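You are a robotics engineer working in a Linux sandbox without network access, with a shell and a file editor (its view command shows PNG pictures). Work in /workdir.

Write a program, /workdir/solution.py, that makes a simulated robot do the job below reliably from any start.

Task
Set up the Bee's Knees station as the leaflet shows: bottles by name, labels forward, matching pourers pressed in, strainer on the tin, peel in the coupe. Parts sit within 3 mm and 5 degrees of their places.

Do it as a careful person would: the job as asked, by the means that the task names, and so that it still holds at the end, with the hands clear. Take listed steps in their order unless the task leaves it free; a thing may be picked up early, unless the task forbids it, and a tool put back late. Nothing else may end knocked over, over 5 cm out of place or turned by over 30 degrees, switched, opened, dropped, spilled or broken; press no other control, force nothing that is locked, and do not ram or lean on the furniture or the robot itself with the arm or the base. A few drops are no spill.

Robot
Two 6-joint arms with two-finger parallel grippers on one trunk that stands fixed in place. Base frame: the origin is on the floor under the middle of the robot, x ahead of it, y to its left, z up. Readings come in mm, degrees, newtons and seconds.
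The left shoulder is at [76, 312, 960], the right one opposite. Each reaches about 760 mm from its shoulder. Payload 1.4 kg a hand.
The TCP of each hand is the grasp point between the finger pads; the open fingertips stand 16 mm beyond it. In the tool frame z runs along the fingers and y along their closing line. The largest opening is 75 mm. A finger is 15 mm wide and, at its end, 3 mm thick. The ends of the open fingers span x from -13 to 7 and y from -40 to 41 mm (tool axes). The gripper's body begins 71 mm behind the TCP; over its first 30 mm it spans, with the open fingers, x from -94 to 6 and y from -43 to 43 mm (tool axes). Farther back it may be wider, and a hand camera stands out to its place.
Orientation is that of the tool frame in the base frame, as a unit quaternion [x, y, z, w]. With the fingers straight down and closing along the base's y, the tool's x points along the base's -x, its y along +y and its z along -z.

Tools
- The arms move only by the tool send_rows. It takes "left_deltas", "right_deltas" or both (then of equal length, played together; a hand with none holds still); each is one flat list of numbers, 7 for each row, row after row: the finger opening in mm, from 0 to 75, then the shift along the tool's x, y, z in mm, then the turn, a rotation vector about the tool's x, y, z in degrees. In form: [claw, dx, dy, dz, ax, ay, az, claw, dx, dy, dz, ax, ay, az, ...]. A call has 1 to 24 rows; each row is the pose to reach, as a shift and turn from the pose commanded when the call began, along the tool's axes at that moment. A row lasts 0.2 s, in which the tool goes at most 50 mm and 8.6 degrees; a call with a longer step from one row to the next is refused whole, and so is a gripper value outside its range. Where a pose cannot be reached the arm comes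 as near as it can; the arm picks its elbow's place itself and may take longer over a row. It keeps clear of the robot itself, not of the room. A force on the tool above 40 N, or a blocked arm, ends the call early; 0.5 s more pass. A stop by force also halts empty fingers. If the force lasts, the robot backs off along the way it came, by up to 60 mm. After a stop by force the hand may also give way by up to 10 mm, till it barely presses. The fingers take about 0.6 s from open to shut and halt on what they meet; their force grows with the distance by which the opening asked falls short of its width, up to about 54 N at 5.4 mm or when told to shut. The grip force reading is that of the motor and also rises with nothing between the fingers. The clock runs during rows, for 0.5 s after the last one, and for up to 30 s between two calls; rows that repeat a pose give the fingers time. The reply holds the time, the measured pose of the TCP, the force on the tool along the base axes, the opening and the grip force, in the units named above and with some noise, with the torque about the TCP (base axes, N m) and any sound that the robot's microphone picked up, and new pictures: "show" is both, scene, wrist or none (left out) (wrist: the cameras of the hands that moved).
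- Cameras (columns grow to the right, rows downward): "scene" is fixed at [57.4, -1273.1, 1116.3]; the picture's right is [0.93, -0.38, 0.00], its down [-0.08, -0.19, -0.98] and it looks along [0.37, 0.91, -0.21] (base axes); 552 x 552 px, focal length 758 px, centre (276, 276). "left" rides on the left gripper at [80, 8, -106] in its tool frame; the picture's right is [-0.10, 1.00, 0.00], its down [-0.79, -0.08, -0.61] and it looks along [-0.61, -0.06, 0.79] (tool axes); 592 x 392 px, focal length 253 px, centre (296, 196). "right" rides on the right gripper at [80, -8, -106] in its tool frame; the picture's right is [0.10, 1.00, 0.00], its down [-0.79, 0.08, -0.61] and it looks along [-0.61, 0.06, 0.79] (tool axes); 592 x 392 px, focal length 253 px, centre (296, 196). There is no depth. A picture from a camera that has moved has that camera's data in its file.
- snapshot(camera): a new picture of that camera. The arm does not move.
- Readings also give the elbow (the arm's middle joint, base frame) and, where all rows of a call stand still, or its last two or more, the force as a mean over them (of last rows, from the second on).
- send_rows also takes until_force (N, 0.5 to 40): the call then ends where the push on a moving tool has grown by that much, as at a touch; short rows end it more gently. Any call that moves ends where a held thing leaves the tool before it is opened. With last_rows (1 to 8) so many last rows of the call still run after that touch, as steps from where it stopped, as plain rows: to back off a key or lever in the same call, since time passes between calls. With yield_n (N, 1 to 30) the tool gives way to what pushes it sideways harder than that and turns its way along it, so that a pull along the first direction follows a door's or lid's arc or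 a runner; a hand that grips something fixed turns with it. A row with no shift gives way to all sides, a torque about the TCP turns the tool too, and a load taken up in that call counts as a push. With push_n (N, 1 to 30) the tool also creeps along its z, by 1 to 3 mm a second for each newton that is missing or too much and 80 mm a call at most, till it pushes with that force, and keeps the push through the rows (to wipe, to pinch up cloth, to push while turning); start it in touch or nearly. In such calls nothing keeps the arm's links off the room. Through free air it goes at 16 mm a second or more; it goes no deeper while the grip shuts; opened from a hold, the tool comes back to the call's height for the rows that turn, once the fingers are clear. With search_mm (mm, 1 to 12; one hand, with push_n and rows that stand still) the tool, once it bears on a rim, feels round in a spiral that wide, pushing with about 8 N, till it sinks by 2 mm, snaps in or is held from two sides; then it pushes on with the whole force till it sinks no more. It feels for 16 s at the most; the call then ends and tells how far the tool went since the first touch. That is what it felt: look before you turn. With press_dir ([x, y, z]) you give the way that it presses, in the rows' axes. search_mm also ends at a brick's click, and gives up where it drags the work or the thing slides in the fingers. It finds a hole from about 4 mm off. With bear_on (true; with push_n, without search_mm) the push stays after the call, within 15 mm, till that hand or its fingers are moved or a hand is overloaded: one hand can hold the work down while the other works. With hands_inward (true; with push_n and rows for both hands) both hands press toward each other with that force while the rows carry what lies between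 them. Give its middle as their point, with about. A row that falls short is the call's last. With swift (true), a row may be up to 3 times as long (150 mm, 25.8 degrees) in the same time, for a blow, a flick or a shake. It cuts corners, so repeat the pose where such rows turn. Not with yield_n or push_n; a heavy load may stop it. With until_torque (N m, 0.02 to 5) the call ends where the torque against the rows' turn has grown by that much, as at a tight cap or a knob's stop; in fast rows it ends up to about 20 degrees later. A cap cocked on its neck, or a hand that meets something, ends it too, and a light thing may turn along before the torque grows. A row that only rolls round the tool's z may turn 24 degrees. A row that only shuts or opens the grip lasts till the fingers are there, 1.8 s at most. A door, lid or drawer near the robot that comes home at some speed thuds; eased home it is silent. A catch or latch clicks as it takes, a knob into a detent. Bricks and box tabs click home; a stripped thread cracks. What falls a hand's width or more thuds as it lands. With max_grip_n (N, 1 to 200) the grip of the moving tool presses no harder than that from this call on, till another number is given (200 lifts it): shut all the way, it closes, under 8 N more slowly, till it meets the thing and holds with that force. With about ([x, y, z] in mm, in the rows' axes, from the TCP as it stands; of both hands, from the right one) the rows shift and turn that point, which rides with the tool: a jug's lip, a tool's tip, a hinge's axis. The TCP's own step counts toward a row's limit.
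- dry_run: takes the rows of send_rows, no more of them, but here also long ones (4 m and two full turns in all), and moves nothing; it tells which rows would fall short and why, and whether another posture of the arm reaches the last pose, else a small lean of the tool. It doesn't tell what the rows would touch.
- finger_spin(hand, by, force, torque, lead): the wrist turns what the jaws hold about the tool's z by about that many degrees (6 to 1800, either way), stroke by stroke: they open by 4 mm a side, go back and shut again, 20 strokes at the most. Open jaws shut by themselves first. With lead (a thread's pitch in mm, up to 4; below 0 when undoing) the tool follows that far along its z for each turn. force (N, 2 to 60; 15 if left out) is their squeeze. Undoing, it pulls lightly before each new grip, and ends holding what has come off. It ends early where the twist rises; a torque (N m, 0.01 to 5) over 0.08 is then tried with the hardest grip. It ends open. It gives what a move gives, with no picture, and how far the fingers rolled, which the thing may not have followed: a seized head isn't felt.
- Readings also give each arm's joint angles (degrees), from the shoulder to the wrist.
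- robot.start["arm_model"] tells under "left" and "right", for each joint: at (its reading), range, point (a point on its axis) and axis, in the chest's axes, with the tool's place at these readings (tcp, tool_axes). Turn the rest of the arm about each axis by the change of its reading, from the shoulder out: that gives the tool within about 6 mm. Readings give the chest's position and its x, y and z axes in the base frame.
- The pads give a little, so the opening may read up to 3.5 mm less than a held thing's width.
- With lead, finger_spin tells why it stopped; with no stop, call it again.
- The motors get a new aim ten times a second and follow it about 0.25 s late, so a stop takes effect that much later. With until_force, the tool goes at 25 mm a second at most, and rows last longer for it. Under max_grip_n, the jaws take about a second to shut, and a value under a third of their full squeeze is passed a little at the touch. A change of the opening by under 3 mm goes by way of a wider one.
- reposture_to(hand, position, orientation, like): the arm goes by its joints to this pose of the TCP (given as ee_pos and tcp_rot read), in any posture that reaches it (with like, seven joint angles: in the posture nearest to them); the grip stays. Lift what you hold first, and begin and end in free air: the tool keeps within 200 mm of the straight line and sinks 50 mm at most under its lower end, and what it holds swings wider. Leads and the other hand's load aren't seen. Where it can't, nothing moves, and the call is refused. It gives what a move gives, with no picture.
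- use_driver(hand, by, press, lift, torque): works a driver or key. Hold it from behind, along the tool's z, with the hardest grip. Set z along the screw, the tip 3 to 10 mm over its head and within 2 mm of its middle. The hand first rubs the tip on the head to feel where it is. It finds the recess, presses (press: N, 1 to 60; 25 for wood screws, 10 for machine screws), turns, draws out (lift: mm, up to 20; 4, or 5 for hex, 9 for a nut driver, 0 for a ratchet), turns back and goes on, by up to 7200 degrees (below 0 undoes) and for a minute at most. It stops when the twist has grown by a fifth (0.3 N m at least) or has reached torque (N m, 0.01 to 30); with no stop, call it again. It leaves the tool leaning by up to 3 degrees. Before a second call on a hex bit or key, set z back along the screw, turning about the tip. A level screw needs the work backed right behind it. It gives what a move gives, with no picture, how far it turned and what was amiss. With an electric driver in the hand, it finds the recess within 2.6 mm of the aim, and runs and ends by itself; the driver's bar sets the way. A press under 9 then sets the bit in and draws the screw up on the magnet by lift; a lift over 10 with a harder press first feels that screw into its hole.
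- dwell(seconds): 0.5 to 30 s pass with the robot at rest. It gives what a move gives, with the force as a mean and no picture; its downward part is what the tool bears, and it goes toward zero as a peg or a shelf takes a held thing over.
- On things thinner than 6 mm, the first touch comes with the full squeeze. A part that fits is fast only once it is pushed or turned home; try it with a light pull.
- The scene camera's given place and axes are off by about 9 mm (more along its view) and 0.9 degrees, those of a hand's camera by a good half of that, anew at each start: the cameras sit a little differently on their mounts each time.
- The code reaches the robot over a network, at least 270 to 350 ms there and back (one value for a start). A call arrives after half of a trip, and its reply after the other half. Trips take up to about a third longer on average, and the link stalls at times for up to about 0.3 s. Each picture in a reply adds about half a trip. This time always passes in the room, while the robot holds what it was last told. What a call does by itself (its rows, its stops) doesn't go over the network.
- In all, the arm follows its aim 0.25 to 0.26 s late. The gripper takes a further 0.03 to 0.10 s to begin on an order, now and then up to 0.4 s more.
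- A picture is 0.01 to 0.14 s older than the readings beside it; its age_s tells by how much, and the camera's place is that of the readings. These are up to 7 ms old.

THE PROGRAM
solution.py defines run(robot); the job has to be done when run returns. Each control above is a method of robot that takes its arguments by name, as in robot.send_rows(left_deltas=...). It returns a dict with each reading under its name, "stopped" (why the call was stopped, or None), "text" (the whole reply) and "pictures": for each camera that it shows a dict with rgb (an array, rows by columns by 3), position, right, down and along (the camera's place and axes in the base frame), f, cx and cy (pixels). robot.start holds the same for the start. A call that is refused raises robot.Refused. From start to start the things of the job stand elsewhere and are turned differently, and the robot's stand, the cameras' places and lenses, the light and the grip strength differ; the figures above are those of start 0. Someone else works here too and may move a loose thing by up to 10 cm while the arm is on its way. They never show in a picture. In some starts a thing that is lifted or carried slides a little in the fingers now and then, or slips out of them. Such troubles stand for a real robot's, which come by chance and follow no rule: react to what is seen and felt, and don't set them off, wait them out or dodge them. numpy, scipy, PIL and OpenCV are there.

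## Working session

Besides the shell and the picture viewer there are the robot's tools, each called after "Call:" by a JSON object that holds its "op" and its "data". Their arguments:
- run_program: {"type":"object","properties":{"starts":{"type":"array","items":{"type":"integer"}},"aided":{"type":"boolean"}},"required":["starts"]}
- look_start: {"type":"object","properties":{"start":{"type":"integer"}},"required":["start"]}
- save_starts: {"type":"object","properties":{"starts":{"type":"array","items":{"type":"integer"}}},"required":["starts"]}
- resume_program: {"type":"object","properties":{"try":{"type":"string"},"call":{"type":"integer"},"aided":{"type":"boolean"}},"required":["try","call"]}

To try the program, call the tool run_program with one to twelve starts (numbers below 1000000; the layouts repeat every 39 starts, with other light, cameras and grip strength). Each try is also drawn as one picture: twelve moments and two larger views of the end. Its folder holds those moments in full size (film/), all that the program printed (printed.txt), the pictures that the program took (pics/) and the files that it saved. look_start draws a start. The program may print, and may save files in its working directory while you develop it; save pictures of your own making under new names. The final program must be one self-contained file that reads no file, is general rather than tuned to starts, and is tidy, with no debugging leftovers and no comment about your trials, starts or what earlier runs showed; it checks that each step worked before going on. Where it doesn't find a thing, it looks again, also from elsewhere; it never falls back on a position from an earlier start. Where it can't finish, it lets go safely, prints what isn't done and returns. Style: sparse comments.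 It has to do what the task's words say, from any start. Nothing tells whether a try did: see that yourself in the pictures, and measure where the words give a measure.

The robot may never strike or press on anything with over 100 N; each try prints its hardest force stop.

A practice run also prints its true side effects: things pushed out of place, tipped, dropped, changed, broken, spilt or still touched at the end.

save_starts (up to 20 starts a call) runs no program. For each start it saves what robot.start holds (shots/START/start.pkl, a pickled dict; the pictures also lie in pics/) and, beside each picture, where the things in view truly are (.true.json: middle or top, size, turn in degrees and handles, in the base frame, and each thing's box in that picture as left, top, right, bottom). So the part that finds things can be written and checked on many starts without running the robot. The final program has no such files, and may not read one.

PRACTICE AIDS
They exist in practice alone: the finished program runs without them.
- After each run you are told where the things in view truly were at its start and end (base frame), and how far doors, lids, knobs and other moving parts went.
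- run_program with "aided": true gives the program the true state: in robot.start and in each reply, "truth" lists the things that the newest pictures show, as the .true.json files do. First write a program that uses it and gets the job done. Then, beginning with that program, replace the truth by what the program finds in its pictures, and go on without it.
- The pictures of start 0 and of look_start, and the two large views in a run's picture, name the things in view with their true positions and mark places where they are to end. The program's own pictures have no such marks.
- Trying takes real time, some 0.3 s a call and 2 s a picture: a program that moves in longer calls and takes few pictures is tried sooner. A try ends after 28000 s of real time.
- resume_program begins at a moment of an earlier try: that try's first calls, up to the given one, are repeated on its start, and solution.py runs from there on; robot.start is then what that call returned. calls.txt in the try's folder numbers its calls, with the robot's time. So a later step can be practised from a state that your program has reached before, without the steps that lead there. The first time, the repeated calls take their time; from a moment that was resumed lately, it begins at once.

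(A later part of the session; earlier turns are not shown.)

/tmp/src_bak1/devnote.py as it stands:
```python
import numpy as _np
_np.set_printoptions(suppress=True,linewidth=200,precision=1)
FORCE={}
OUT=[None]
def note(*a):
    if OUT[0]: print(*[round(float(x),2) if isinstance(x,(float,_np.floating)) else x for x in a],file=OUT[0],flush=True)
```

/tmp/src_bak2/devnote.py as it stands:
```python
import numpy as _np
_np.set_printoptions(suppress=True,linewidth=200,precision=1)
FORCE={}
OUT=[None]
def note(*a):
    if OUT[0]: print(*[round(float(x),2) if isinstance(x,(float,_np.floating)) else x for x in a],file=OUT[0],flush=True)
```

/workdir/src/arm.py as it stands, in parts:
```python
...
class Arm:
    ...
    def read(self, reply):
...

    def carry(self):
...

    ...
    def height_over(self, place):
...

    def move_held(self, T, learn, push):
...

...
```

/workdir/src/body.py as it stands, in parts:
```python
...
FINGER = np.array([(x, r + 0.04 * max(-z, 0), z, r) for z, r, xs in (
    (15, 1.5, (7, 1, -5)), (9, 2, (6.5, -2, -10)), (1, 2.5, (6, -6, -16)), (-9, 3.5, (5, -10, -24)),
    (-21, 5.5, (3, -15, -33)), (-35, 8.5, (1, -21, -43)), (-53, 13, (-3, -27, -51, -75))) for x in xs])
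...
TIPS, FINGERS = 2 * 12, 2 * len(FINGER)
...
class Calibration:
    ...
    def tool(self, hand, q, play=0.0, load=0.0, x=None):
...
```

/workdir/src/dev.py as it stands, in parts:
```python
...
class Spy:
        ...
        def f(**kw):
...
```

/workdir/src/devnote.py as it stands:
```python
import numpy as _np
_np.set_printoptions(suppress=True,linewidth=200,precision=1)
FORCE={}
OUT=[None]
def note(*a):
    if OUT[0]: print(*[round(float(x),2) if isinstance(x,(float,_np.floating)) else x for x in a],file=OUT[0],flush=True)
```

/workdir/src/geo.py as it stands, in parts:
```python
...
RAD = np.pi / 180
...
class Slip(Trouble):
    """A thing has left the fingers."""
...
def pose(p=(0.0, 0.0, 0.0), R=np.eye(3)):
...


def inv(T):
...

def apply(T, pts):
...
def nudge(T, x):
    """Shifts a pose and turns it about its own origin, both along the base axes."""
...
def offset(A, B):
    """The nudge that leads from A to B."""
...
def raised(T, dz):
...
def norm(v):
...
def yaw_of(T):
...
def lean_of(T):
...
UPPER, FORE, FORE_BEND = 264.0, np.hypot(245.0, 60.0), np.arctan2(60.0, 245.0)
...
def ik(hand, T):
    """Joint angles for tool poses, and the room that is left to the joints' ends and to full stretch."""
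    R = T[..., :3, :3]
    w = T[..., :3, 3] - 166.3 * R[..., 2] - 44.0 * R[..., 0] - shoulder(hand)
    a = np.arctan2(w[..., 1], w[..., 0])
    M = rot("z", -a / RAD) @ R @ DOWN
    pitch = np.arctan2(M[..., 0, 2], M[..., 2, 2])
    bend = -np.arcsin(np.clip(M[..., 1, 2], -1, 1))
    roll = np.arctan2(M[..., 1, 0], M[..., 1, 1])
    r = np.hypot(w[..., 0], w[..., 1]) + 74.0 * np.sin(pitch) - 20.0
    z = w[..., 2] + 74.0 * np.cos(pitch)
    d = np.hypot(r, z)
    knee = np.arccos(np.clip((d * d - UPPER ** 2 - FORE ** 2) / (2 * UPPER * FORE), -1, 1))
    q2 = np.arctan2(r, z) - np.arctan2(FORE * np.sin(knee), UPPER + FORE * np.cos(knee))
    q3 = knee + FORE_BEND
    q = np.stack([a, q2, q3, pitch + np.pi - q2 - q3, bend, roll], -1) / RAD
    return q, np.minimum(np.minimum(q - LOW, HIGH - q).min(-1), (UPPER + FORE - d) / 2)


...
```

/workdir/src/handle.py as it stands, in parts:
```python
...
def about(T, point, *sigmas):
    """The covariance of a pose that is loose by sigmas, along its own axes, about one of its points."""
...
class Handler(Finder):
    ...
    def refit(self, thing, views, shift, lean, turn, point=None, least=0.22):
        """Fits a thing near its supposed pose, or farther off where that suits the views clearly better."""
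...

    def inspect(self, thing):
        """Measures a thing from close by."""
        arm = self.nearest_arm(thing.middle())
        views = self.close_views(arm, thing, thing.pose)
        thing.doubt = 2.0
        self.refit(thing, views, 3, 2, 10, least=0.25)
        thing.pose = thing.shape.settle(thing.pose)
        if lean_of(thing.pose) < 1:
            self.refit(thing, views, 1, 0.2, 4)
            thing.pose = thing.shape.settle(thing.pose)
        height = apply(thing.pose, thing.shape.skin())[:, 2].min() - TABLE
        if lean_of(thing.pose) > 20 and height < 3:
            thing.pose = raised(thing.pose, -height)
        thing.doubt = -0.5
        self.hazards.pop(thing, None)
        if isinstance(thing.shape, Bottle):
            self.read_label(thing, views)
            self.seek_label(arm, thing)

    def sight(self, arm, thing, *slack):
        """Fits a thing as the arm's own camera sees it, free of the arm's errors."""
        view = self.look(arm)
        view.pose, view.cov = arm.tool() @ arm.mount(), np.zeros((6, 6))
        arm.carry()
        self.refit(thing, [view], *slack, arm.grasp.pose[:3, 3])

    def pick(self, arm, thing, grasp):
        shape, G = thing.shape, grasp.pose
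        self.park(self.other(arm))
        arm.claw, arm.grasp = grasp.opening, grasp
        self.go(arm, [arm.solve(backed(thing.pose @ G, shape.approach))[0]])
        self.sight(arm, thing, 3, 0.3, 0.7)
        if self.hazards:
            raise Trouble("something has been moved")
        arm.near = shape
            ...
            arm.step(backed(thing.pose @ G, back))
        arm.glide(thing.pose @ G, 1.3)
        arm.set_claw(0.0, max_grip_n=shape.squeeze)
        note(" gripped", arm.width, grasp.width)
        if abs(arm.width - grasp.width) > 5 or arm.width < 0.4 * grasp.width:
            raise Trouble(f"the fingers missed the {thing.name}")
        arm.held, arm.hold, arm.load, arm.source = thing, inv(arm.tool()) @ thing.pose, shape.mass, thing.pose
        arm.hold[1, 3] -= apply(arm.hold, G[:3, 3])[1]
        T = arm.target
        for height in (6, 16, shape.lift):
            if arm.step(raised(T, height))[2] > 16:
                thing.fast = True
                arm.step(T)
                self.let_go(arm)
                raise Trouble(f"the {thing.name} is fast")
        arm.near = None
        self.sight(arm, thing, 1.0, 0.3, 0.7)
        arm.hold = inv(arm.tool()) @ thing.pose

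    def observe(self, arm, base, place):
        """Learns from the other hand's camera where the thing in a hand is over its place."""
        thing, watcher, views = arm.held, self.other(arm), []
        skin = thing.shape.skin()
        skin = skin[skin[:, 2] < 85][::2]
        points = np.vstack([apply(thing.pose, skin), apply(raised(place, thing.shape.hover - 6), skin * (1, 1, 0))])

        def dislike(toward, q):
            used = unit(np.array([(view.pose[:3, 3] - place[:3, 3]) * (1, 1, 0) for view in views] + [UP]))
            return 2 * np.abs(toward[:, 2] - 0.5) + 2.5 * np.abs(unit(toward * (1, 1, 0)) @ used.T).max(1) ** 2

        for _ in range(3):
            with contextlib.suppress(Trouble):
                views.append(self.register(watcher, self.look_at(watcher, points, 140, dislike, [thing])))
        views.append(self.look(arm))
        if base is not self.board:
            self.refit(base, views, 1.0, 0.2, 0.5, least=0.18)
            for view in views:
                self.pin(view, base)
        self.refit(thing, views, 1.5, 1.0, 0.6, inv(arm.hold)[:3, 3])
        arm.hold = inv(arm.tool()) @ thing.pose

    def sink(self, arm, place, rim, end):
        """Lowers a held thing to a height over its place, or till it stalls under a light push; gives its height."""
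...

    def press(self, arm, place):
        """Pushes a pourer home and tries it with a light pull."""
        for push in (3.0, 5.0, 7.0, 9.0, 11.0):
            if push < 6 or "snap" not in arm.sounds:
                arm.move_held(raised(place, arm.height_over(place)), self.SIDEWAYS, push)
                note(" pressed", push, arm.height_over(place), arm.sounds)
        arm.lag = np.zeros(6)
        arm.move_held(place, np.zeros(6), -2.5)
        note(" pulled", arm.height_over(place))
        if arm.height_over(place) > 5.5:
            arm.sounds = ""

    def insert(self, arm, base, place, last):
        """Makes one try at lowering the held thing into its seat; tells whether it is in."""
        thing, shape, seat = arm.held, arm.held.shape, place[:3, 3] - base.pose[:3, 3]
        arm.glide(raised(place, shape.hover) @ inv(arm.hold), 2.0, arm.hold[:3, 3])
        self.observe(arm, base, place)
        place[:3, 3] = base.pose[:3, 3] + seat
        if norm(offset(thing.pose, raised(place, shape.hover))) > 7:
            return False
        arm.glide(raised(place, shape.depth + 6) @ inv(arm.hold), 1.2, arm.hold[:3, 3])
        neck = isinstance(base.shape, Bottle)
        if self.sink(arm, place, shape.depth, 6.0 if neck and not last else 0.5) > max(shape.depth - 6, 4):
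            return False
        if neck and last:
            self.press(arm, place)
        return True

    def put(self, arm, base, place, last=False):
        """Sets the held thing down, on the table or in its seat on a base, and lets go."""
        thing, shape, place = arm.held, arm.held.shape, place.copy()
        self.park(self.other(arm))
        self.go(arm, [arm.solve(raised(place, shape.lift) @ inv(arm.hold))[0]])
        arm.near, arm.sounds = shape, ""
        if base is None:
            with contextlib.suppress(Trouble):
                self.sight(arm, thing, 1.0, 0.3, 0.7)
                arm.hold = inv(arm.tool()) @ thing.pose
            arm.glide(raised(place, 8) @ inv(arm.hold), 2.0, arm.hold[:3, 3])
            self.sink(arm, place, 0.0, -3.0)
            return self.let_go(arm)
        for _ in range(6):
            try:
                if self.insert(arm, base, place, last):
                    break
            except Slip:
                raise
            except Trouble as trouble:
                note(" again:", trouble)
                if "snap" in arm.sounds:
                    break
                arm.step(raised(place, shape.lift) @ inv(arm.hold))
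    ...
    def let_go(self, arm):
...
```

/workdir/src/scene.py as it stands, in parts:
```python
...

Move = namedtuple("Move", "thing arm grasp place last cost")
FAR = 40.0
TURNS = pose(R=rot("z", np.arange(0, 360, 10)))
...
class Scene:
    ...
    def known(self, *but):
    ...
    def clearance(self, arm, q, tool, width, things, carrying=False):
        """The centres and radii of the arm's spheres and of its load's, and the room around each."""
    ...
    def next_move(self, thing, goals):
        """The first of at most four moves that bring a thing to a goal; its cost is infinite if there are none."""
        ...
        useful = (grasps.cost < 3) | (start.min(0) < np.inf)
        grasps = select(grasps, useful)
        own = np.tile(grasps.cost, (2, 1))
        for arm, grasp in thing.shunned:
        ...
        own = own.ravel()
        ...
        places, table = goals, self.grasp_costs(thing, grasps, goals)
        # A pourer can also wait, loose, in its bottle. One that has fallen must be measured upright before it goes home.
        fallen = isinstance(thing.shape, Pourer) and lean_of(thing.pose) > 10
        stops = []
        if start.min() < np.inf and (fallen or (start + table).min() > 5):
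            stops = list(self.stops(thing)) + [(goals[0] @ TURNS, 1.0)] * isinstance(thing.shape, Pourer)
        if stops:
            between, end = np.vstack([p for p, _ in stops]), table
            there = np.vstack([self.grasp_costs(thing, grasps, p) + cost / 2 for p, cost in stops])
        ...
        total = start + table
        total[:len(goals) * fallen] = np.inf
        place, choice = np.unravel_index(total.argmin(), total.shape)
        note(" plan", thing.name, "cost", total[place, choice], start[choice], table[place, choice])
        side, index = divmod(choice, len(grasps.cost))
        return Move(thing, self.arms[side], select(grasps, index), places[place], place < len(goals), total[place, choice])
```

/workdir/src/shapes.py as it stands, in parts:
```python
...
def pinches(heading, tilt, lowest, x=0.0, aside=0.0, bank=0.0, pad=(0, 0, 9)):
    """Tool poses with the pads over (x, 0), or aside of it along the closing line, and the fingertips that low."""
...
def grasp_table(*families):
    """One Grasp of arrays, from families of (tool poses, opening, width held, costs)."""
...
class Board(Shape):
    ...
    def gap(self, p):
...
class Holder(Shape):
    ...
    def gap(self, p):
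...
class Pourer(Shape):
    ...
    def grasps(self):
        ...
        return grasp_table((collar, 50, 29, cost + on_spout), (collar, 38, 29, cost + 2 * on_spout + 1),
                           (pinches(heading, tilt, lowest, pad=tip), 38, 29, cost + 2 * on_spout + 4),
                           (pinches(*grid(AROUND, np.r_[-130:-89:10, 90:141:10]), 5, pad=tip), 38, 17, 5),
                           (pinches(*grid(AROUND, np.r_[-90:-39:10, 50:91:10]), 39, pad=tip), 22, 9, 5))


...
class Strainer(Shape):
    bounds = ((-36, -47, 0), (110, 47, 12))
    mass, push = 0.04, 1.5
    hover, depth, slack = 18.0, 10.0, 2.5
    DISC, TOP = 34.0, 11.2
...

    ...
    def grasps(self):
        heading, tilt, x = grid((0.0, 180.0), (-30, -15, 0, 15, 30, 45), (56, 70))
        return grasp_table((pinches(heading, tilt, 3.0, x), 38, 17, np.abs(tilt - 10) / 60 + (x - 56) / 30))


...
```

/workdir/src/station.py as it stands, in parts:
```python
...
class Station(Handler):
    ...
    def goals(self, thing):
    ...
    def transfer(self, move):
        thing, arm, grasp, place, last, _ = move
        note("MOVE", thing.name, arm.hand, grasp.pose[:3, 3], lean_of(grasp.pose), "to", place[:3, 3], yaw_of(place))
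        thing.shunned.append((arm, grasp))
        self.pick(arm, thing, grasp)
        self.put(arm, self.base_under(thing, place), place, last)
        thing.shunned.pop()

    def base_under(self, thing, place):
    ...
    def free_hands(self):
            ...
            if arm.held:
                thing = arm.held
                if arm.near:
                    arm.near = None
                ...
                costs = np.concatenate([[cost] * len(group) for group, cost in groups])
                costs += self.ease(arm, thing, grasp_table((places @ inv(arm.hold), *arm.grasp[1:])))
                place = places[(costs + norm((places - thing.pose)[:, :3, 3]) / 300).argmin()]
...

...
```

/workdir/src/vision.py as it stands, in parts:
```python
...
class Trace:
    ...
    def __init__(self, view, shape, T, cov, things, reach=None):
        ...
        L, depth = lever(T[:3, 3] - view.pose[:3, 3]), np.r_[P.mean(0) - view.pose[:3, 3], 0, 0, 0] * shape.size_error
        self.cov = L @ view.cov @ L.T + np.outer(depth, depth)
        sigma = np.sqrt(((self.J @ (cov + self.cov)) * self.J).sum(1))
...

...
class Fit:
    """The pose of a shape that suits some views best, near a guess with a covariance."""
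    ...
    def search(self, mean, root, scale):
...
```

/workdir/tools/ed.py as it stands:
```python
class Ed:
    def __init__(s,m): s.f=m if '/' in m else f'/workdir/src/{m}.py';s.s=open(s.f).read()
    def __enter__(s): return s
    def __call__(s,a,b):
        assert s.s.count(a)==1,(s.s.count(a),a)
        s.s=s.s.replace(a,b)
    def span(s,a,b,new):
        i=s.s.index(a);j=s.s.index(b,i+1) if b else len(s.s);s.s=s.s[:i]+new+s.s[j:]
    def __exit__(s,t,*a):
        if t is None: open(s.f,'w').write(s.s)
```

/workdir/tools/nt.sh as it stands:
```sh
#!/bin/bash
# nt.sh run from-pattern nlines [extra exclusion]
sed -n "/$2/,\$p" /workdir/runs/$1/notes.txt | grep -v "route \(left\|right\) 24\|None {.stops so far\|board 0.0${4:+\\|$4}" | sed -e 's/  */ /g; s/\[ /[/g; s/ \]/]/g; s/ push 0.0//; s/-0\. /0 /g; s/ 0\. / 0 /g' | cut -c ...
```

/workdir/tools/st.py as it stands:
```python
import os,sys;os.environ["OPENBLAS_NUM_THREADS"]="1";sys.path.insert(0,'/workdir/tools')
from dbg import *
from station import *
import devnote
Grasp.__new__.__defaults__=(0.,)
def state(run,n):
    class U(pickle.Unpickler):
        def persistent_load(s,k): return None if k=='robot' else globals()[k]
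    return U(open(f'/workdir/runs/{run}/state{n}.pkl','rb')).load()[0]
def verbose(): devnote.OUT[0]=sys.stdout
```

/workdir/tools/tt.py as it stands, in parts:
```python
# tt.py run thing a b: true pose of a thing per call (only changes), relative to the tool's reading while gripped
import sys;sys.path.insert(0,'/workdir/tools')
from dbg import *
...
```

```bash
cd /workdir && for r in runs/031_* runs/029_*; do echo $r; awk '/gripped/{h=1} /down|pulled/{h=0} /refit/{n=$2" "$3} /FAR/{if(h)print "   ",n,$0}' $r/notes.txt | sed 's/  */ /g' | cut -c1-120; done; python tools/tt.py 031_start15 'strainer' 1045 1060 1.5 | cut -c1-160;  python tools/tt.py 031_start31 'strainer' 810 822 1.5 | cut -c1-160
```

```text
runs/031_start10
 strainer 58.0 FAR 0.48 0.29 [ -5.8 -15.5 -0.5 -0.4 0.1 0.1]
 peel 44.0 FAR 0.41 0.24 [ 1.7 -0.6 0.3 -3.7 -3.6 2.6]
runs/031_start14
 gin bottle FAR 0.5 0.48 [-0.8 -0.9 0. -0.8 3.1 -0.5]
runs/031_start15
 lemon bottle FAR 0.36 0.28 [-2.5 3.1 1.9 0.2 0. 4.6]
 green pourer FAR 0.44 0.35 [ 1.3 3. -1.1 -0.7 0.1 4.8]
 tin 59.5 FAR 0.36 0.33 [ 0.2 -1. 1.6 -0.6 -2.2 -0.2]
 strainer 14.0 FAR 0.64 0.63 [-0. -1.4 -2.7 0. 1.9 -1. ]
 strainer 62.0 FAR 0.23 0.18 [ 7.5 -6.5 -5.9 -9.6 -3.8 -3.4]
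 strainer 65.0 FAR 0.7 0.64 [ 6. -13.1 -0.8 -0.4 -0.3 -0.7]
 coupe 87.0 FAR 0.34 0.3 [-2.6 -3.2 0.4 -0.1 0.8 0. ]
 peel 45.0 FAR 0.37 0.23 [ 1.5 0.2 -0.7 -2.2 -3.8 2.8]
runs/031_start19
 orange pourer FAR 0.31 0.24 [ 1.4 -0.1 0.3 -2.1 2.4 -0.1]
 strainer 62.0 FAR 0.61 0.44 [16.1 0.3 -0.5 0.1 -0.1 -0.2]
 coupe 86.5 FAR 0.39 0.37 [-3.1 1.4 -1.6 1.1 0. 0. ]
 peel 45.0 FAR 0.48 0.31 [ 0.9 -1.5 0.1 -7.7 -0.9 1.3]
runs/031_start21
 gin bottle FAR 0.33 0.24 [-4.5 -2.5 2.9 -0.4 0.9 -2.8]
 lemon bottle FAR 0.48 0.47 [-2.2 3.2 -0.8 2.2 2. -4.3]
 lemon bottle FAR 0.43 0.33 [-6.1 -2.7 0.6 -0.8 3. -0.9]
 strainer 63.0 FAR 0.67 0.61 [ -9. -15.2 -0.4 -0.4 0.1 0.8]
 coupe 85.0 FAR 0.31 0.26 [-2. 0.7 0.7 1. 0.5 -0. ]
runs/031_start22
 honey bottle FAR 0.47 0.34 [-1.5 -2.5 0.3 -1.3 1.2 -1.4]
 orange pourer FAR 0.47 0.34 [ 3.1 -2.3 -0.8 -1.5 -2.4 -3.5]
 peel 142.5 FAR 0.26 0.13 [-1.3 -2.5 1.3 1.8 2.8 -1.9]
runs/031_start25
 gin bottle FAR 0.57 0.47 [-18.3 -2.4 1.8 -0.8 6.6 -0.3]
 gin bottle FAR 0.47 0.37 [20.2 -1.5 0.7 -0.6 -6.2 -0.1]
 yellow pourer FAR 0.38 0.33 [ 0.9 -0.5 -1.9 0.1 3.7 2.2]
 strainer 56.0 FAR 0.58 0.38 [-0.6 -1.1 5.4 2.9 -0.7 -0.8]
 strainer 63.0 FAR 0.68 0.49 [ -0.7 -7.9 -22.6 -20.1 3.2 -0.5]
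 strainer 63.0 FAR 0.25 0.13 [ 5.3 -1.8 7.5 1.5 -1. -5. ]
 tin 189.8 FAR 0.12 0.09 [-3. -0.1 -0.3 -0.1 -0.1 0. ]
 strainer 63.0 FAR 0.23 0.18 [ 2.1 -5.9 -5.4 -8.2 0.2 -0.2]
runs/031_start26
 coupe 87.0 FAR 0.37 0.26 [-0.3 0.8 2. 1.6 0.6 -0. ]
 peel 45.0 FAR 0.42 0.31 [ 1. 0.5 0.8 -2.2 -2.3 2.5]
 peel 138.0 FAR 0.4 0.17 [ 2.5 0.4 -0.5 -8.2 -7. -2.3]
runs/031_start30
 gin bottle FAR 0.38 0.33 [-1.4 3.8 2. 3.1 0.8 -0.4]
 lemon bottle FAR 0.42 0.31 [-1.3 4.6 -2.3 2.4 0.4 -2.3]
 lemon bottle FAR 0.56 0.32 [-0.6 -0.3 -7.4 0.7 -2. 6.8]
runs/031_start31
 honey bottle FAR 0.38 0.27 [ 3. -0.6 -0.1 -0.3 -1.8 1.5]
 strainer 60.0 FAR 0.33 0.26 [ 0.8 -3.8 1.6 0.1 -0.1 -0.3]
 peel 207.5 FAR 0.1 0.03 [ 3.4 -16.3 -1.2 -17.7 14.3 -9.2]
 peel 51.0 FAR 0.5 0.3 [ 0.7 -1.6 0. -7.7 -0.8 1.2]
runs/029_start10
 yellow pourer FAR 0.55 0.47 [ 6.6 9.6 0. 1. -0.2 -5.6]
 orange pourer FAR 0.41 0.36 [ 1. 1.8 0.8 1.1 -0.6 -3.5]
runs/029_start14
 gin bottle FAR 0.48 0.47 [-1.7 -3.3 -0. -1.8 2.8 -0.2]
 peel 46.0 FAR 0.46 0.24 [ 0.9 -1.4 -0.2 -6.2 -1.1 0.7]
 peel 46.0 FAR 0.5 0.34 [-1. 0.9 -1.8 4. 0.1 0.5]
 peel 48.0 FAR 0.28 0.08 [-0.1 -0.9 1.4 -5. 1.8 1.6]
 peel 47.0 FAR 0.45 0.38 [-0. 2.6 0.5 7.4 -2.7 1.1]
 peel 57.0 FAR 0.37 0.28 [-1.5 3.4 -3.1 6.7 -0.2 -0.4]
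 peel 56.5 FAR 0.44 0.36 [-0.1 -0.3 -0.2 -3. 1.1 0.3]
 peel 48.0 FAR 0.52 0.4 [-0.6 1.3 0.9 7.4 -2.7 1.3]
 peel 53.0 FAR 0.34 0.24 [-0.9 -5. 4.3 -7.7 0.1 -0.4]
 peel 57.0 FAR 0.41 0.26 [ 0.2 1.2 -3. -6.8 2.4 0.3]
 peel 48.0 FAR 0.53 0.42 [-0.5 0.9 0.1 8.4 -2.9 0.5]
 peel 51.0 FAR 0.38 0.17 [ 0.1 -5.1 4.1 -5.2 0.2 0.5]
 peel 51.0 FAR 0.48 0.42 [-0.4 -0.5 -4.1 -7.3 2.7 -0.2]
runs/029_start15
runs/029_start19
runs/029_start21
 jigger 212.8 FAR 0.05 0.04 [ 4. 1.5 -5.2 -0.3 1.7 0. ]
 jigger 208.8 FAR 0.07 0.06 [-1.1 -6.6 5.5 -3.6 -2.2 0. ]
 jigger 7.0 FAR 0.45 0.34 [0.1 0.6 0. 0. 0. 0. ]
runs/029_start22
 gin bottle FAR 0.38 0.34 [-1.4 2.2 2.3 0.3 0.3 -0.6]
 gin bottle FAR 0.41 0.35 [ 5.4 4.5 -3.1 1.3 -1.3 0.1]
 lemon bottle FAR 0.35 0.27 [-0.4 -3.2 1.6 -1.1 0.3 -0.6]
runs/029_start26
 lemon bottle FAR 0.55 0.47 [-3.5 -3. 0.2 -1.3 2.3 0.6]
runs/029_start30
runs/029_start31
 gin bottle FAR 0.52 0.49 [-9. 1.2 0.3 0.3 5. 0. ]
runs/029_start5
 lemon bottle FAR 0.39 0.38 [ 0.2 -4.4 0.7 -4.7 0.5 -0. ]
1045 r 1 w 38.0 0.1 [ 597 -367  746  -70    0] in tool [20  2  9] yaw-tool -89  
1047 r 3 w 17.6 21.5 [ 597 -367  746  -70    0] in tool [19  0  4] yaw-tool -89  
1048 r 1 w 17.2 21.9 [ 595 -367  746  -70    0] in tool [19  0  5] yaw-tool -89  
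1049 r 2 w 17.2 21.6 [ 594 -368  757  -70    0] in tool [19 -1  4] yaw-tool -89  
1050 r 2 w 15.6 23.5 [ 603 -387  774  -71   25] in tool [ 3 -1 19] yaw-tool -90  
1053 r 14 w 0.0 8.6 [ 613 -389  746  -67    0] in tool [14  0 50] yaw-tool -89  stopped in row 4 (ri
810 r 1 w 38.0 0.1 [ 610 -336  746  -69    0] in tool [18  3 -1] yaw-tool -90  
812 r 3 w 16.7 21.7 [ 615 -348  746  -69    0] in tool [7 2 7] yaw-tool -90  
813 r 1 w 16.7 21.4 [ 613 -348  747  -69    0] in tool [9 1 8] yaw-tool -90  
814 r 2 w 16.7 21.4 [ 612 -348  759  -69    1] in tool [8 0 7] yaw-tool -90  
815 r 2 w 16.7 21.9 [ 614 -348  779  -69    0] in tool [9 1 7] yaw-tool -90  
818 r 18 w 0.0 36.3 [ 480 -471  746  -25    0] in tool [106 -22 230] yaw-tool -65 thud stopped in row 15 (r
```

```bash
cd /workdir && cp -r src /tmp/src_bak3 && cat > /tmp/e.py <<'EOF'
import sys;sys.path.insert(0,'/workdir/tools')
from ed import Ed
with Ed('geo') as e:
    e("(UPPER + FORE - d) / 2)","(UPPER + FORE - d) / 5)")
with Ed('vision') as e:
    e("self.cov = L @ view.cov @ L.T + np.outer(depth, depth)","self.cov = L @ view.cov @ L.T + np.outer(depth, depth) + 1e-6 * np.eye(6)")
with Ed('shapes') as e:
    e("38, 29, cost + 2 * on_spout + 4)","38, 29, cost + 2 * on_spout + 5)")
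    e("38, 17, 5),","38, 17, 9),")
    e("22, 9, 5))","22, 9, 12))")
    e("    mass, push = 0.04, 1.5\n","    mass, squeeze, push = 0.04, 200, 1.5\n")
    e("""(-30, -15, 0, 15, 30, 45), (56, 70))
        return grasp_table((pinches(heading, tilt, 3.0, x), 38, 17, np.abs(tilt - 10) / 60 + (x - 56) / 30))""",
      """(-30, -15, 0, 10, 20, 30, 45), (54, 62, 70))
        return grasp_table((pinches(heading, tilt, 2.0, x), 38, 17, (tilt / 22) ** 2 + (x - 54) / 20))""")
with Ed('scene') as e:
    e('"thing arm grasp place last cost"','"thing arm grasp place cost"')
    e.span("        # A pourer can also wait","        if stops:","""        stops = []
        if start.min() < np.inf and (start + table).min() > 5:
            # A pourer can also wait, loose, in its bottle.
            stops = list(self.stops(thing)) + [(goals[0] @ TURNS, 1.0)] * isinstance(thing.shape, Pourer)
""")
    e("        total[:len(goals) * fallen] = np.inf\n","")
    e("places[place], place < len(goals), total","places[place], total")
with Ed('handle') as e:
    e("""        thing.doubt = 2.0
        self.refit(thing, views, 3, 2, 10, least=0.25)
""","""        thing.doubt = 2.0
        self.refit(thing, views, 3, 2, 10, least=0.25)
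        if isinstance(thing.shape, Pourer):
            self.find_spout(thing, views)
""")
    e('''    def inspect(self, thing):''','''    def find_spout(self, thing, views):
        shape, others = thing.shape, self.known(thing)
        fits = [Fit(shape, T, about(T, shape.spot, 1, 1, 1, 3, 3, 12), views, others) for T in thing.pose @ TURNS[::3]]
        note("  spout", [(round(f.evidence), round(yaw_of(inv(thing.pose) @ f.pose))) for f in fits])
        thing.pose = max(fits, key=lambda f: f.evidence).pose

    def inspect(self, thing):''')
    e('''    def pick(self, arm, thing, grasp):''','''    def rehold(self, arm):
        """Takes over where the held thing was seen to sit in the hand."""
        arm.hold = inv(arm.tool()) @ arm.held.pose
        slid = offset(arm.grasp.pose, inv(arm.hold)) / (1, 1, 1, *arm.held.shape.wobble, 1)
        note("  slid", slid)
        if norm(slid) > 12:
            raise Slip(f"the {arm.held.name} slid in the fingers")

    def grip(self, arm, thing, grasp):''')
    e('''        T = arm.target
        for height in (6, 16, shape.lift):''','''        arm.carry()

    def lift(self, arm):
        thing, T = arm.held, arm.target
        for height in (6, 16, thing.shape.lift):''')
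    e('''        self.sight(arm, thing, 1.0, 0.3, 0.7)
        arm.hold = inv(arm.tool()) @ thing.pose

    def observe''','''        self.sight(arm, thing, 1.0, 0.3, 0.7)
        self.rehold(arm)

    def observe''')
    e('''inv(arm.hold)[:3, 3])
        arm.hold = inv(arm.tool()) @ thing.pose
''','''inv(arm.hold)[:3, 3])
        self.rehold(arm)
''')
    e.span("    def press(self","    def insert(",'''    def press(self, arm, place):
        """Turns a pourer that sits loose in its bottle to its heading, pushes it home and tries it with a light pull."""
        thing, arm.sounds = arm.held, ""
        place = nudge(thing.pose, offset(thing.pose, place) * (0, 0, 0, 0, 0, 1))
        for push in (0.0, 0.0, 0.0, 2.0, 4.0, 6.0, 8.0, 11.0):
            if push < 5 or "snap" not in arm.sounds:
                arm.move_held(raised(place, arm.height_over(place)), self.SIDEWAYS, push)
                note(" pressed", push, arm.height_over(place), arm.sounds)
        arm.move_held(place, np.zeros(6), -2.5)
        note(" pulled", arm.height_over(place))
        thing.fast = "snap" in arm.sounds and arm.height_over(place) < 4.5
        self.let_go(arm)

''')
    e("def insert(self, arm, base, place, last):","def insert(self, arm, base, place):")
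    e.span("        neck = isinstance","    def put(",'''        return self.sink(arm, place, shape.depth, 6.0 if isinstance(base.shape, Bottle) else 0.5) < max(shape.depth - 6, 4)

''')
    e("def put(self, arm, base, place, last=False):","def put(self, arm, base, place):")
    e("self.insert(arm, base, place, last)","self.insert(arm, base, place)")
with Ed('station') as e:
    e("thing, arm, grasp, place, last, _ = move","thing, arm, grasp, place, _ = move")
    e('''        self.pick(arm, thing, grasp)
        self.put(arm, self.base_under(thing, place), place, last)
''','''        loose = isinstance(thing.shape, Pourer) and norm(offset(thing.pose, self.goals(thing)[0])) < 8
        self.grip(arm, thing, grasp)
        if loose:
            self.press(arm, self.goals(thing)[0])
        else:
            self.lift(arm)
            self.put(arm, self.base_under(thing, place), place)
''')
    e('''                thing = arm.held
                if arm.near:''','''                thing, arm.grasp = arm.held, arm.grasp._replace(pose=inv(arm.hold))
                if arm.near:''')
    e("grasp_table((places @ inv(arm.hold), *arm.grasp[1:]))","grasp_table((places @ arm.grasp.pose, *arm.grasp[1:]))")
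EOF
python /tmp/e.py && bash tools/nt.sh 031_start30 'CHECKPOINT 599' 45 'pin \|doubt\|look' | cut -c1-170; python tools/tt.py 031_start30 'orange pourer' 600 700 0.5 | cut -c1-160
```

```text
CHECKPOINT 599 orange pourer
 refit orange pourer 302.0 0.37 0.35 [0.1 -0.6 1.5 -3.1 -3.9 0.6] far 0.99
 in place? orange pourer [-50.7 104.8 186.5 46.3 103.9 112.4]
 plan orange pourer cost 21.09 6.29 14.8
MOVE orange pourer right [-7.5 6.3 0.9] 50.0 to [424. 179.1 755.] 150.13
 refit orange pourer 86.8 0.42 0.39 [-1.5 3.4 -1.5 0.3 -0.2 0.1] far 1.0
 step [512.2 -306.2 802.1] miss [-0.1 3. -3.9 0.8 0.3 0.2] lag [0.1 0.4 -0.1 0 0.4 0.] [2.7, -0.9, 1.2]
 step [513.6 -300. 785.3] miss [-0.7 -0.5 -1.5 0.2 0.3 0.1] lag [0 0.7 -0.4 0.3 0.5 0.2] [-0.9, -0.1, 1.5]
 refit orange pourer 78.4 0.47 0.45 [0.6 0.6 0.5 0.1 -0.2 -0.] far 1.01
 step [515.1 -295.3 774.5] miss [-0.3 -1.2 0.2 -0.2 0 -0.] lag [-0.1 0.6 -0.4 0.4 0.4 0.2] [-1.9, 0.2, 1.6]
 step [515.7 -292.9 768.] miss [0 0.6 0.8 -0.2 -0.1 0.] lag [0. 0.5 -0.2 0.2 0.3 0.1] [4.4, -2.0, -0.5]
 step [516.1 -291.1 763.3] miss [-1. -0.4 -0.1 -0.2 0.2 -0.] lag [0. 0.4 -0.1 0.3 0.2 0.1] [-0.7, 0.2, 0.2]
 gripped 28.7 17.0
TROUBLE the fingers missed the orange pourer
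 step [516.4 -290.2 762.8] miss [-0.5 0 -0.4 0 0 -0.] lag [0 0 0 0 0 -0.] [1.5, -0.5, -1.2]
 step [509.8 -317.8 837.6] miss [2.3 -4.5 5.4 0 -0.6 -0.2] lag [-0.3 -0.1 -0.5 0.5 0.1 0.3] [-0.8, 0.3, -0.7]
 refit orange pourer 294.6 0.4 0.4 [0.8 -3. 0.4 0.3 1. 0.1] far 0.99
 in place? orange pourer [-50.5 103.7 186.4 46.4 102.9 112.4]
 plan orange pourer cost 22.29 7.9 14.4
MOVE orange pourer right [-8.9 7.5 7.3] 70.0 to [397.6 114.1 755.] 170.24
 refit orange pourer 98.8 0.43 0.38 [-1.4 1.7 -1.2 0.3 0 0.] far 1.0
 step [514.6 -294. 806.1] miss [-1.5 2.5 -4.1 0.5 0.3 0.5] lag [0.1 0.2 0.1 -0.1 0.3 0.2] [1.6, 0.2, 1.2]
 step [515.4 -290.7 788.5] miss [1. -1.1 -0.1 0.1 0.1 -0.2] lag [0 0.4 -0.1 0 0.3 0.1] [-4.7, -0.7, 0.7]
 refit orange pourer 90.8 0.4 0.36 [0.2 1.2 -0.2 0.1 0 0.] far 1.02
 step [516.3 -287.2 776.5] miss [0.2 1.1 0.4 0.1 0 -0.1] lag [0. 0.4 -0.2 0 0.4 0.] [-7.8, 1.0, 0.4]
 step [516.6 -285.9 769.7] miss [-0.6 -0.8 0.3 0 -0.1 -0.1] lag [0 0.3 0 0 0.4 0.] [-2.4, 0.3, 0.6]
 step [516.8 -285. 764.7] miss [-1.5 -1.1 -0.7 0 0.1 -0.2] lag [-0.1 0.2 0.3 -0.2 0.4 -0.] [-2.1, -0.8, 0.8]
 step [516.8 -285. 764.7] miss [-1.2 -1.2 -0.2 0 0.2 -0.2] lag [-0.2 0.2 0.4 -0.1 0.3 -0.] [0.4, -1.1, -0.1]
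 step [516.8 -285. 764.7] miss [-0.2 -0.7 0.7 0 0.1 -0.2] lag [-0.2 0.1 0.3 -0.1 0.4 -0.1] [2.4, 1.3, 1.3]
 gripped 28.7 17.0
TROUBLE the fingers missed the orange pourer
 step [516.7 -283.8 763.6] miss [0.2 0.1 -0.3 0 0. 0.1] lag [0 0 0 0 0 -0.] [-2.4, 0.9, 0.7]
 step [512.7 -298.8 842.1] miss [1.9 -2.5 6.2 0.2 -0.5 -0.1] lag [-0.2 -0.2 -0.4 0.4 0.1 0.2] [3.8, -0.2, -1.2]
 refit orange pourer 294.8 0.36 0.32 [0.1 -2.7 0.9 0.9 7.3 0.4] far 1.0
 in place? orange pourer [-49.4 103.4 186.4 51.4 97.3 107.6]
 plan orange pourer cost inf inf inf
 plan orange pourer cost inf inf inf
 plan orange pourer cost inf inf inf
 plan orange pourer cost inf inf inf
 plan orange pourer cost inf inf inf
TROUBLE no grasp takes the orange pourer to its place
 refit orange pourer 293.2 0.37 0.33 [0.5 0.1 -0.6 1.5 4.1 1.2] far 1.02
 in place? orange pourer [-49.2 103.2 185.8 52.9 93.5 104.8]
 plan orange pourer cost inf inf inf
 plan orange pourer cost inf inf inf
600 r 7 w 0.0 20.2 [ 526 -252  755  169   90] in tool [ 39  95 344] yaw-tool -57  
624 r 3 w 28.7 23.7 [ 525 -251  755  169   90] in tool [-22  -1  29] yaw-tool 0  
625 r 1 w 28.7 23.4 [ 526 -251  756  169   90] in tool [-23  -2  29] yaw-tool 0  
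626 r 3 w 37.6 0.1 [ 525 -251  755  169   90] in tool [-22   1  29] yaw-tool 0  
650 r 3 w 28.7 23.7 [ 524 -251  756  169   90] in tool [-24   0  18] yaw-tool 1  
652 r 3 w 37.6 0.0 [ 525 -251  755  169   90] in tool [-23   1  19] yaw-tool 0  
```

```bash
cd /workdir && cat > /tmp/b.py <<'EOF'
import sys;sys.path.insert(0,'/workdir/tools')
from st import *
s=Pourer(0,0)
# finger inner face outline
pts=np.array([(x,0,z) for z in np.arange(16.5,-50,-1.5) for x in np.arange(8.5,np.interp(z,(-53,1,16.5),(-90,-20,-6.5))-.1,-1.5)])
def touch(T):
    for w in np.arange(50,0,-1.):
        for sg in (1,-1):
            if s.gap(apply(T,pts+(0,sg*w/2,0))).min()<0.01: return w
    return 0
for name,tilts,low in (('plug',(-140,-130,-120,80,90,100,110,120,130,140),lambda t:13.5-15*abs(np.sin(t*RAD))),('spout',(-90,-70,-60,-50,-40,40,50,60,70,80,90,100),lambda t:39)):
    for t in tilts:
        print(name,t,[[int(touch(pinches(np.array([h*1.]),np.array([t]),low(t)+d,pad=(1,0,12))[0])) for d in (-3,0,3)] for h in (0,30,60,90,120,150)])
EOF
python /tmp/b.py; python tools/vw.py 031_start30 'orange pourer' 1 603 607 >/dev/null 2>&1; ls runs/031_start30/view6[01]*
```

```text
plug -140 [[17, 17, 18], [17, 17, 18], [17, 17, 18], [17, 17, 18], [17, 17, 18], [17, 17, 18]]
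plug -130 [[17, 17, 18], [17, 17, 18], [17, 17, 18], [17, 17, 18], [17, 17, 18], [17, 17, 18]]
plug -120 [[17, 17, 18], [17, 17, 18], [17, 17, 18], [17, 17, 18], [17, 17, 18], [17, 17, 18]]
plug 80 [[30, 30, 30], [30, 30, 30], [30, 30, 30], [30, 30, 30], [30, 30, 30], [30, 30, 30]]
plug 90 [[29, 30, 30], [29, 30, 30], [29, 30, 30], [29, 30, 30], [29, 30, 30], [29, 30, 30]]
plug 100 [[22, 28, 30], [22, 28, 30], [22, 28, 30], [22, 28, 30], [22, 28, 30], [22, 28, 30]]
plug 110 [[17, 20, 29], [17, 20, 29], [17, 20, 29], [17, 20, 29], [17, 20, 29], [17, 20, 29]]
plug 120 [[17, 17, 24], [17, 17, 24], [17, 17, 24], [17, 17, 24], [17, 17, 24], [17, 17, 24]]
plug 130 [[17, 17, 18], [17, 17, 18], [17, 17, 18], [17, 17, 18], [17, 17, 18], [17, 17, 18]]
plug 140 [[17, 17, 18], [17, 17, 18], [17, 17, 18], [17, 17, 18], [17, 17, 18], [17, 17, 18]]
spout -90 [[29, 28, 25], [29, 28, 25], [29, 28, 25], [29, 28, 25], [29, 28, 25], [29, 28, 25]]
spout -70 [[22, 11, 9], [22, 11, 9], [22, 11, 9], [22, 11, 10], [22, 11, 10], [22, 11, 9]]
spout -60 [[11, 9, 9], [11, 9, 9], [11, 9, 10], [11, 9, 10], [11, 9, 10], [11, 9, 9]]
spout -50 [[9, 9, 9], [9, 9, 9], [9, 9, 10], [9, 10, 11], [9, 9, 11], [9, 9, 10]]
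spout -40 [[9, 9, 9], [9, 9, 9], [9, 10, 11], [9, 11, 12], [9, 11, 13], [9, 9, 12]]
spout 40 [[9, 9, 9], [18, 18, 18], [28, 28, 28], [32, 32, 32], [28, 28, 28], [18, 18, 17]]
spout 50 [[9, 9, 9], [18, 18, 18], [28, 28, 28], [32, 32, 32], [27, 27, 26], [13, 12, 12]]
spout 60 [[10, 9, 9], [18, 18, 18], [28, 28, 28], [31, 31, 31], [13, 15, 17], [10, 10, 11]]
spout 70 [[9, 9, 9], [18, 18, 18], [28, 28, 28], [13, 15, 18], [11, 12, 13], [9, 9, 10]]
spout 80 [[9, 9, 9], [9, 17, 18], [10, 12, 15], [10, 11, 13], [9, 10, 11], [9, 9, 9]]
spout 90 [[10, 9, 9], [10, 9, 10], [10, 9, 11], [10, 9, 11], [10, 9, 10], [10, 9, 9]]
spout 100 [[23, 9, 9], [23, 9, 9], [23, 9, 9], [23, 9, 9], [23, 9, 9], [23, 9, 9]]
runs/031_start30/view604.png
runs/031_start30/view608.png
runs/031_start30/view61.png
runs/031_start30/view613.png
runs/031_start30/view616.png
```

```bash
cd /workdir && cat > /tmp/e.py <<'EOF'
import sys;sys.path.insert(0,'/workdir/tools')
from ed import Ed
with Ed('shapes') as e:
    e("np.r_[-130:-89:10, 90:141:10]), 5, pad=tip)","np.r_[-140:-89:10, 130, 140]), 0.5, pad=tip)")
    e("np.r_[-90:-39:10, 50:91:10]), 39,","(-60, -50, -40, 80, 90, 100)), 40,")
EOF
python /tmp/e.py; python tools/vw.py 031_start30 'orange pourer' 1 604 608 613 616; python tools/why.py 'orange pourer' 031_start30:599 | cut -c1-200 | head -30; cat /tmp/a.py
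```

```text
031_start30:599 in leaflet [[242.0, -115.0, 9.0], [218.0, -111.0, 11.0], [165.0, -92.0, 25.0]] holder [ -16. -124.   14.]
   l 22.0 9.0 tilt -60 z [ 0.7  -0.62 -0.35] gap -19.5 stage 2 lemon bottle sphere 67 room [ 5.  5. 15.  9.  6.  6.]
   l 22.0 9.0 tilt -60 z [ 0.64 -0.6  -0.48] gap -21.2 stage 0 board sphere 50 room [ 3.  3. 12.  7.  4.  3.]
   l 38.0 29.0 tilt -60 z [ 0.7  -0.62 -0.35] gap -21.5 stage 0 honey bottle sphere 65 room [ 2.  2. 13.  6.  4.  3.]
   l 50.0 29.0 tilt -60 z [ 0.7  -0.62 -0.35] gap -23.0 stage 0 honey bottle sphere 65 room [ 1.  1. 12.  6.  3.  3.]
   r 38.0 17.0 tilt 130 z [ 0.11  0.68 -0.73] gap 9.0 stage 0 holder sphere 10 room [17. 17. 14. 16. 17. 16.]
   r 38.0 17.0 tilt -90 z [-0.02  0.06 -1.  ] gap 8.0 stage 3 tin sphere 59 room [16. 16. 13. 15. 16. 15.]
   r 38.0 29.0 tilt 130 z [ 0.11  0.68 -0.73] gap 7.5 stage 0 holder sphere 12 room [18. 18. 14. 17. 17. 17.]
   r 38.0 29.0 tilt 130 z [ 0.11  0.68 -0.73] gap 7.5 stage 0 holder sphere 12 room [18. 18. 14. 17. 17. 17.]
import sys;sys.path.insert(0,'/workdir/tools')
from st import *
from collections import Counter
for s,n,name in ((15,631,0),(19,587,0),(22,609,0),(26,516,0),(30,583,0),(31,589,0),(10,633,0)):
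    run=f'029_start{s}';st=state(run,n);t=st.things[name or 'orange pourer']
    D,_=pickle.load(open(f'/workdir/runs/{run}/log.pkl','rb'));D=[d for d in sorted(D,key=lambda d:d['n']) if d['n']>n]
    t.pose=D[3]['est'][t.name];h=apply(t.pose,t.shape.skin())[:,2].min()-TABLE;t.pose=raised(t.pose,-h)
    g=t.shape.grasps();ok=np.isfinite(st.grasp_costs(t,g,t.pose[None]).reshape(2,-1)).any(0)
    print(s,'h',round(h,1),'lean',round(lean_of(t.pose)),'start ok',dict(Counter(f'{a:.0f}/{b:.0f}' for a,b in zip(g.opening[ok],g.width[ok]))))
    for k in range(5):
        t0=time.time();m=st.next_move(t,st.goals(t))
        print('  ',m.arm.hand,m.grasp[1:3],round(m.grasp.cost,1),'tilt',round(180-lean_of(m.grasp.pose))*int(np.sign(-m.grasp.pose[2,0])),'world',round(180-lean_of(t.pose@m.grasp.pose)),'to',m.place[:3,3].round(),round(lean_of(m.place)),round(yaw_of(m.place)),m.last,round(m.cost,1),round(time.time()-t0,1),'s')
        if m.last or m.cost==np.inf: break
        t.pose=m.place
```

View /workdir/v/a.png

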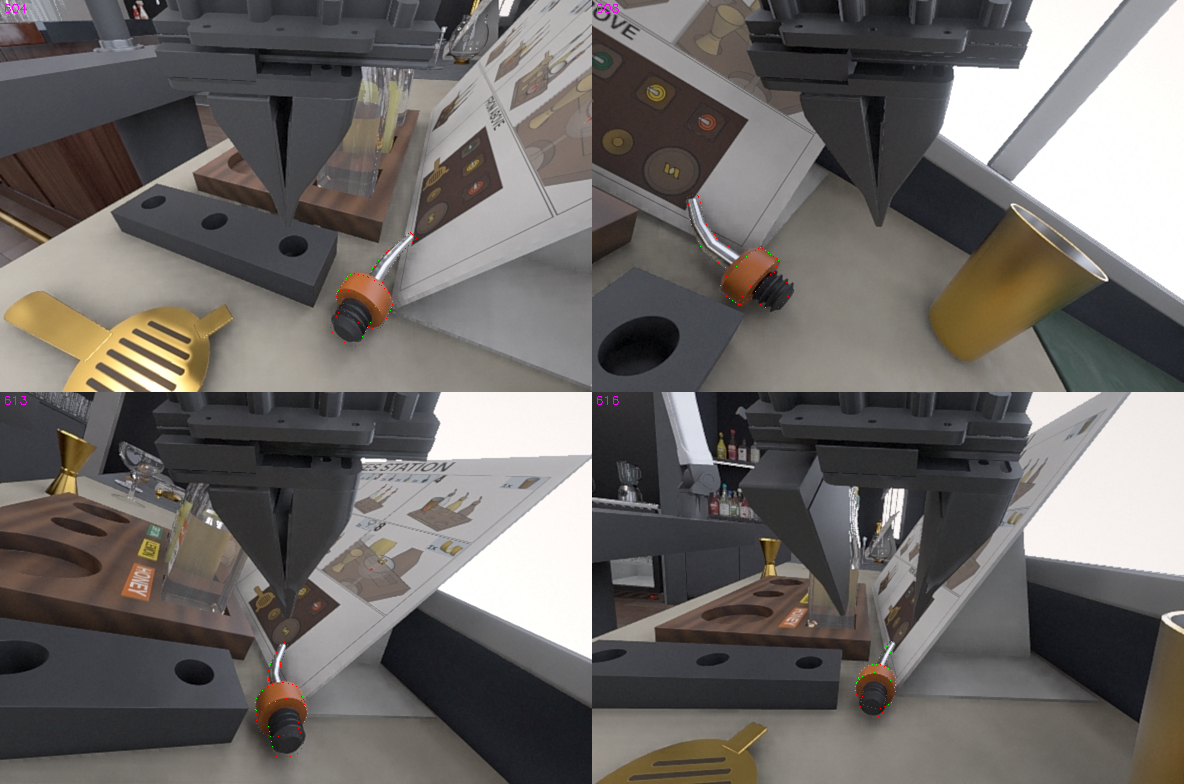

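```bash
cd /workdir && cat > /tmp/e.py <<'EOF'
import sys;sys.path.insert(0,'/workdir/tools')
from ed import Ed
with Ed('scene') as e:
    e.span("                tips, fingers, rest =","        return cost\n",'''                fingers, rest = (g.min(1) for g in np.split(self.clearance(arm, q, poses[alive], gape[alive], things)[2], [FINGERS], 1))
                gap = np.minimum(fingers + 4.5, rest + 1.5).clip(0)
                dear = 1.5 * np.exp(-gap / 7) + (3.5 - fingers).clip(0) + 0.4 * np.exp(-room.clip(0) / 6)
                cost[alive] += np.where((room > 3) & (fingers > 0) & (rest > 6.5), dear, np.inf)
''')
with Ed('body') as e:
    e("TIPS, FINGERS = 2 * 12, 2 * len(FINGER)","FINGERS = 2 * len(FINGER)")
EOF
python /tmp/e.py; grep -n TIPS src/*.py tools/*.py | cut -c1-100; sed -i 's/TIPS/24/g' tools/why.py
cat > tools/plans.py <<'EOF'
# plans.py prefix [thing substring]: offline plans from every checkpoint
import sys,glob,re;sys.path.insert(0,'/workdir/tools')
from st import *
for run in sorted(glob.glob(f'/workdir/runs/{sys.argv[1]}*')):
    D,_=pickle.load(open(f'{run}/log.pkl','rb'));D.sort(key=lambda d:d['n']);seen=set()
    for n,name in re.findall(r'CHECKPOINT (\d+) (.*)',open(run+'/notes.txt').read()):
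        name=name.strip();n=int(n)
        if name in seen or (len(sys.argv)>2 and not re.search(sys.argv[2],name)): continue
        seen.add(name);st=state(run.split('/')[-1],n);t=st.things[name];t.pose=[d for d in D if d['n']>n][3]['est'][name]
        out=[];t0=time.time()
        for k in range(5):
            m=st.next_move(t,st.goals(t));end=norm(offset(m.place,st.goals(t))).min()<1
            out.append('%s%d:%d/%d(%.1f)%s'%(m.arm.hand[0],round(180-lean_of(m.grasp.pose))*int(np.sign(-m.grasp.pose[2,0])),*m.grasp[1:3],m.cost,'' if end else '>'+('lie' if lean_of(m.place)>45 else getattr(st.base_under(t,m.place),'name','table')[:5])))
            if end or m.cost==np.inf: break
            t.pose=m.place
        print(run.split('/')[-1],name,*out,round(time.time()-t0),'s',flush=True)
EOF
python tools/plans.py 031 'orange|strainer|yellow'
```

```text
tools/why.py:12:            x=np.array([st.clearance(arm,q,P,g,[o] if o else [])[2] for o in obs]);x
031_start10 yellow pourer r30:50/29(3.1) 0 s
031_start10 orange pourer r90:50/29(10.4)>honey r40:50/29(1.4) 3 s
031_start10 strainer r0:38/17(10.4)>table r20:38/17(3.5) 0 s
031_start14 yellow pourer r30:50/29(2.4) 0 s
031_start14 orange pourer r50:50/29(7.2)>holde r40:50/29(1.6) 2 s
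031_start15 yellow pourer r50:50/29(1.7) 0 s
031_start15 orange pourer r90:38/29(15.9)>honey r70:50/29(1.9) 3 s
031_start15 strainer l-30:38/17(inf) 0 s
031_start19 yellow pourer r50:50/29(6.8) 2 s
031_start19 orange pourer r100:38/29(19.2)>lie r60:50/29(9.0)>holde r50:50/29(1.6) 6 s
031_start19 strainer r45:38/17(7.2) 1 s
031_start21 yellow pourer r30:50/29(2.0) 0 s
031_start21 orange pourer r50:50/29(1.6) 0 s
031_start21 strainer r0:38/17(11.1)>table r30:38/17(4.3) 0 s
031_start22 yellow pourer l40:50/29(1.8) 0 s
031_start22 orange pourer r130:50/29(20.7)>lie l90:50/29(10.9)>honey r40:50/29(1.7) 8 s
031_start22 strainer r0:38/17(11.5)>table r20:38/17(3.9) 1 s
031_start25 yellow pourer r50:50/29(6.8) 1 s
031_start25 orange pourer r40:50/29(6.9)>holde r40:50/29(1.6) 2 s
031_start25 strainer l-30:38/17(inf) 0 s
031_start26 yellow pourer r-20:50/29(3.5) 0 s
031_start26 orange pourer r70:50/29(9.6)>honey r40:50/29(1.5) 6 s
031_start26 strainer r0:38/17(10.2)>table r20:38/17(3.2) 1 s
031_start30 yellow pourer r40:50/29(1.0) 0 s
031_start30 orange pourer r120:38/29(20.6)>lie l70:50/29(8.6)>honey r40:50/29(1.5) 11 s
031_start31 yellow pourer r50:50/29(1.8) 0 s
031_start31 orange pourer r90:50/29(8.9)>honey r50:50/29(1.5) 3 s
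031_start31 strainer l-30:38/17(inf) 0 s
```

```bash
cd /workdir && cat > /tmp/e.py <<'EOF'
import sys;sys.path.insert(0,'/workdir/tools')
from ed import Ed
with Ed('scene') as e:
    e("0.4 * np.exp(-room.clip(0) / 6)","1.2 * np.exp(-room.clip(0) / 3.5)")
with Ed('geo') as e:
    e("(UPPER + FORE - d) / 5)","2 + (UPPER + FORE - d) / 6)")
EOF
python /tmp/e.py; python tools/plans.py 031 'strainer'; python tools/plans.py 031 'bottle|tin|jigger|coupe|peel' | awk '{s=$1; $1=""; sub(/ [0-9]+ s$/,""); a[s]=a[s]" |"$0} END{for(k in a) print k a[k]}' | sed 's/ bottle//g; s/:[0-9]*\/[0-9]*//g'
```

```text
031_start10 strainer r0:38/17(10.3)>table r20:38/17(3.5) 1 s
031_start15 strainer l-30:38/17(inf) 0 s
031_start19 strainer r45:38/17(7.0) 1 s
031_start21 strainer r0:38/17(10.9)>table r30:38/17(4.2) 1 s
031_start22 strainer r0:38/17(11.3)>table r20:38/17(3.8) 1 s
031_start25 strainer r0:38/17(12.9)>table r30:38/17(5.9) 1 s
031_start26 strainer r0:38/17(10.0)>table r20:38/17(3.0) 1 s
031_start31 strainer l-30:38/17(inf) 0 s
031_start30 | gin l55(1.0) | lemon l75(0.7) | honey r55(0.2)
031_start21 | gin l65(1.5) | lemon l45(4.6)>table l45(0.2) | honey l45(4.9)>table l65(0.4) | tin r30(0.5) | jigger l30(0.6) | coupe l45(0.6) | peel r20(2.3)
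031_start31 | gin l45(0.1) | lemon l45(0.2) | honey l55(0.4) | tin r45(0.7) | jigger l30(0.4) | coupe l30(0.5) | peel r20(2.6)
031_start22 | gin l45(4.5)>table l45(0.1) | lemon l55(1.0) | honey l55(0.3) | tin r30(0.4) | jigger l30(0.3) | coupe l30(0.4) | peel r20(2.4)
031_start14 | gin l45(0.1) | lemon l55(4.8)>table l45(0.2) | honey l55(0.4)
031_start15 | gin l45(0.3) | lemon l75(0.9) | honey l45(4.7)>table r45(0.1) | tin r55(1.0) | jigger l30(0.4) | coupe l30(0.4) | peel r20(2.4)
031_start25 | gin l45(0.1) | lemon l45(0.1) | honey l55(0.3) | tin r45(0.6)
031_start26 | gin l45(0.1) | lemon l45(0.1) | honey r55(0.2) | tin r45(0.7) | jigger l30(0.3) | coupe l30(0.4) | peel r20(2.2)
031_start19 | gin l45(0.2) | lemon l45(0.1) | honey l55(0.2) | tin r45(0.7) | jigger l30(0.4) | coupe l30(0.4) | peel r20(2.4)
031_start10 | gin l45(0.1) | lemon l55(2.3) | honey l45(0.3) | tin r16(0.1) | jigger l15(0.3) | coupe l30(0.4) | peel r20(2.2)
```

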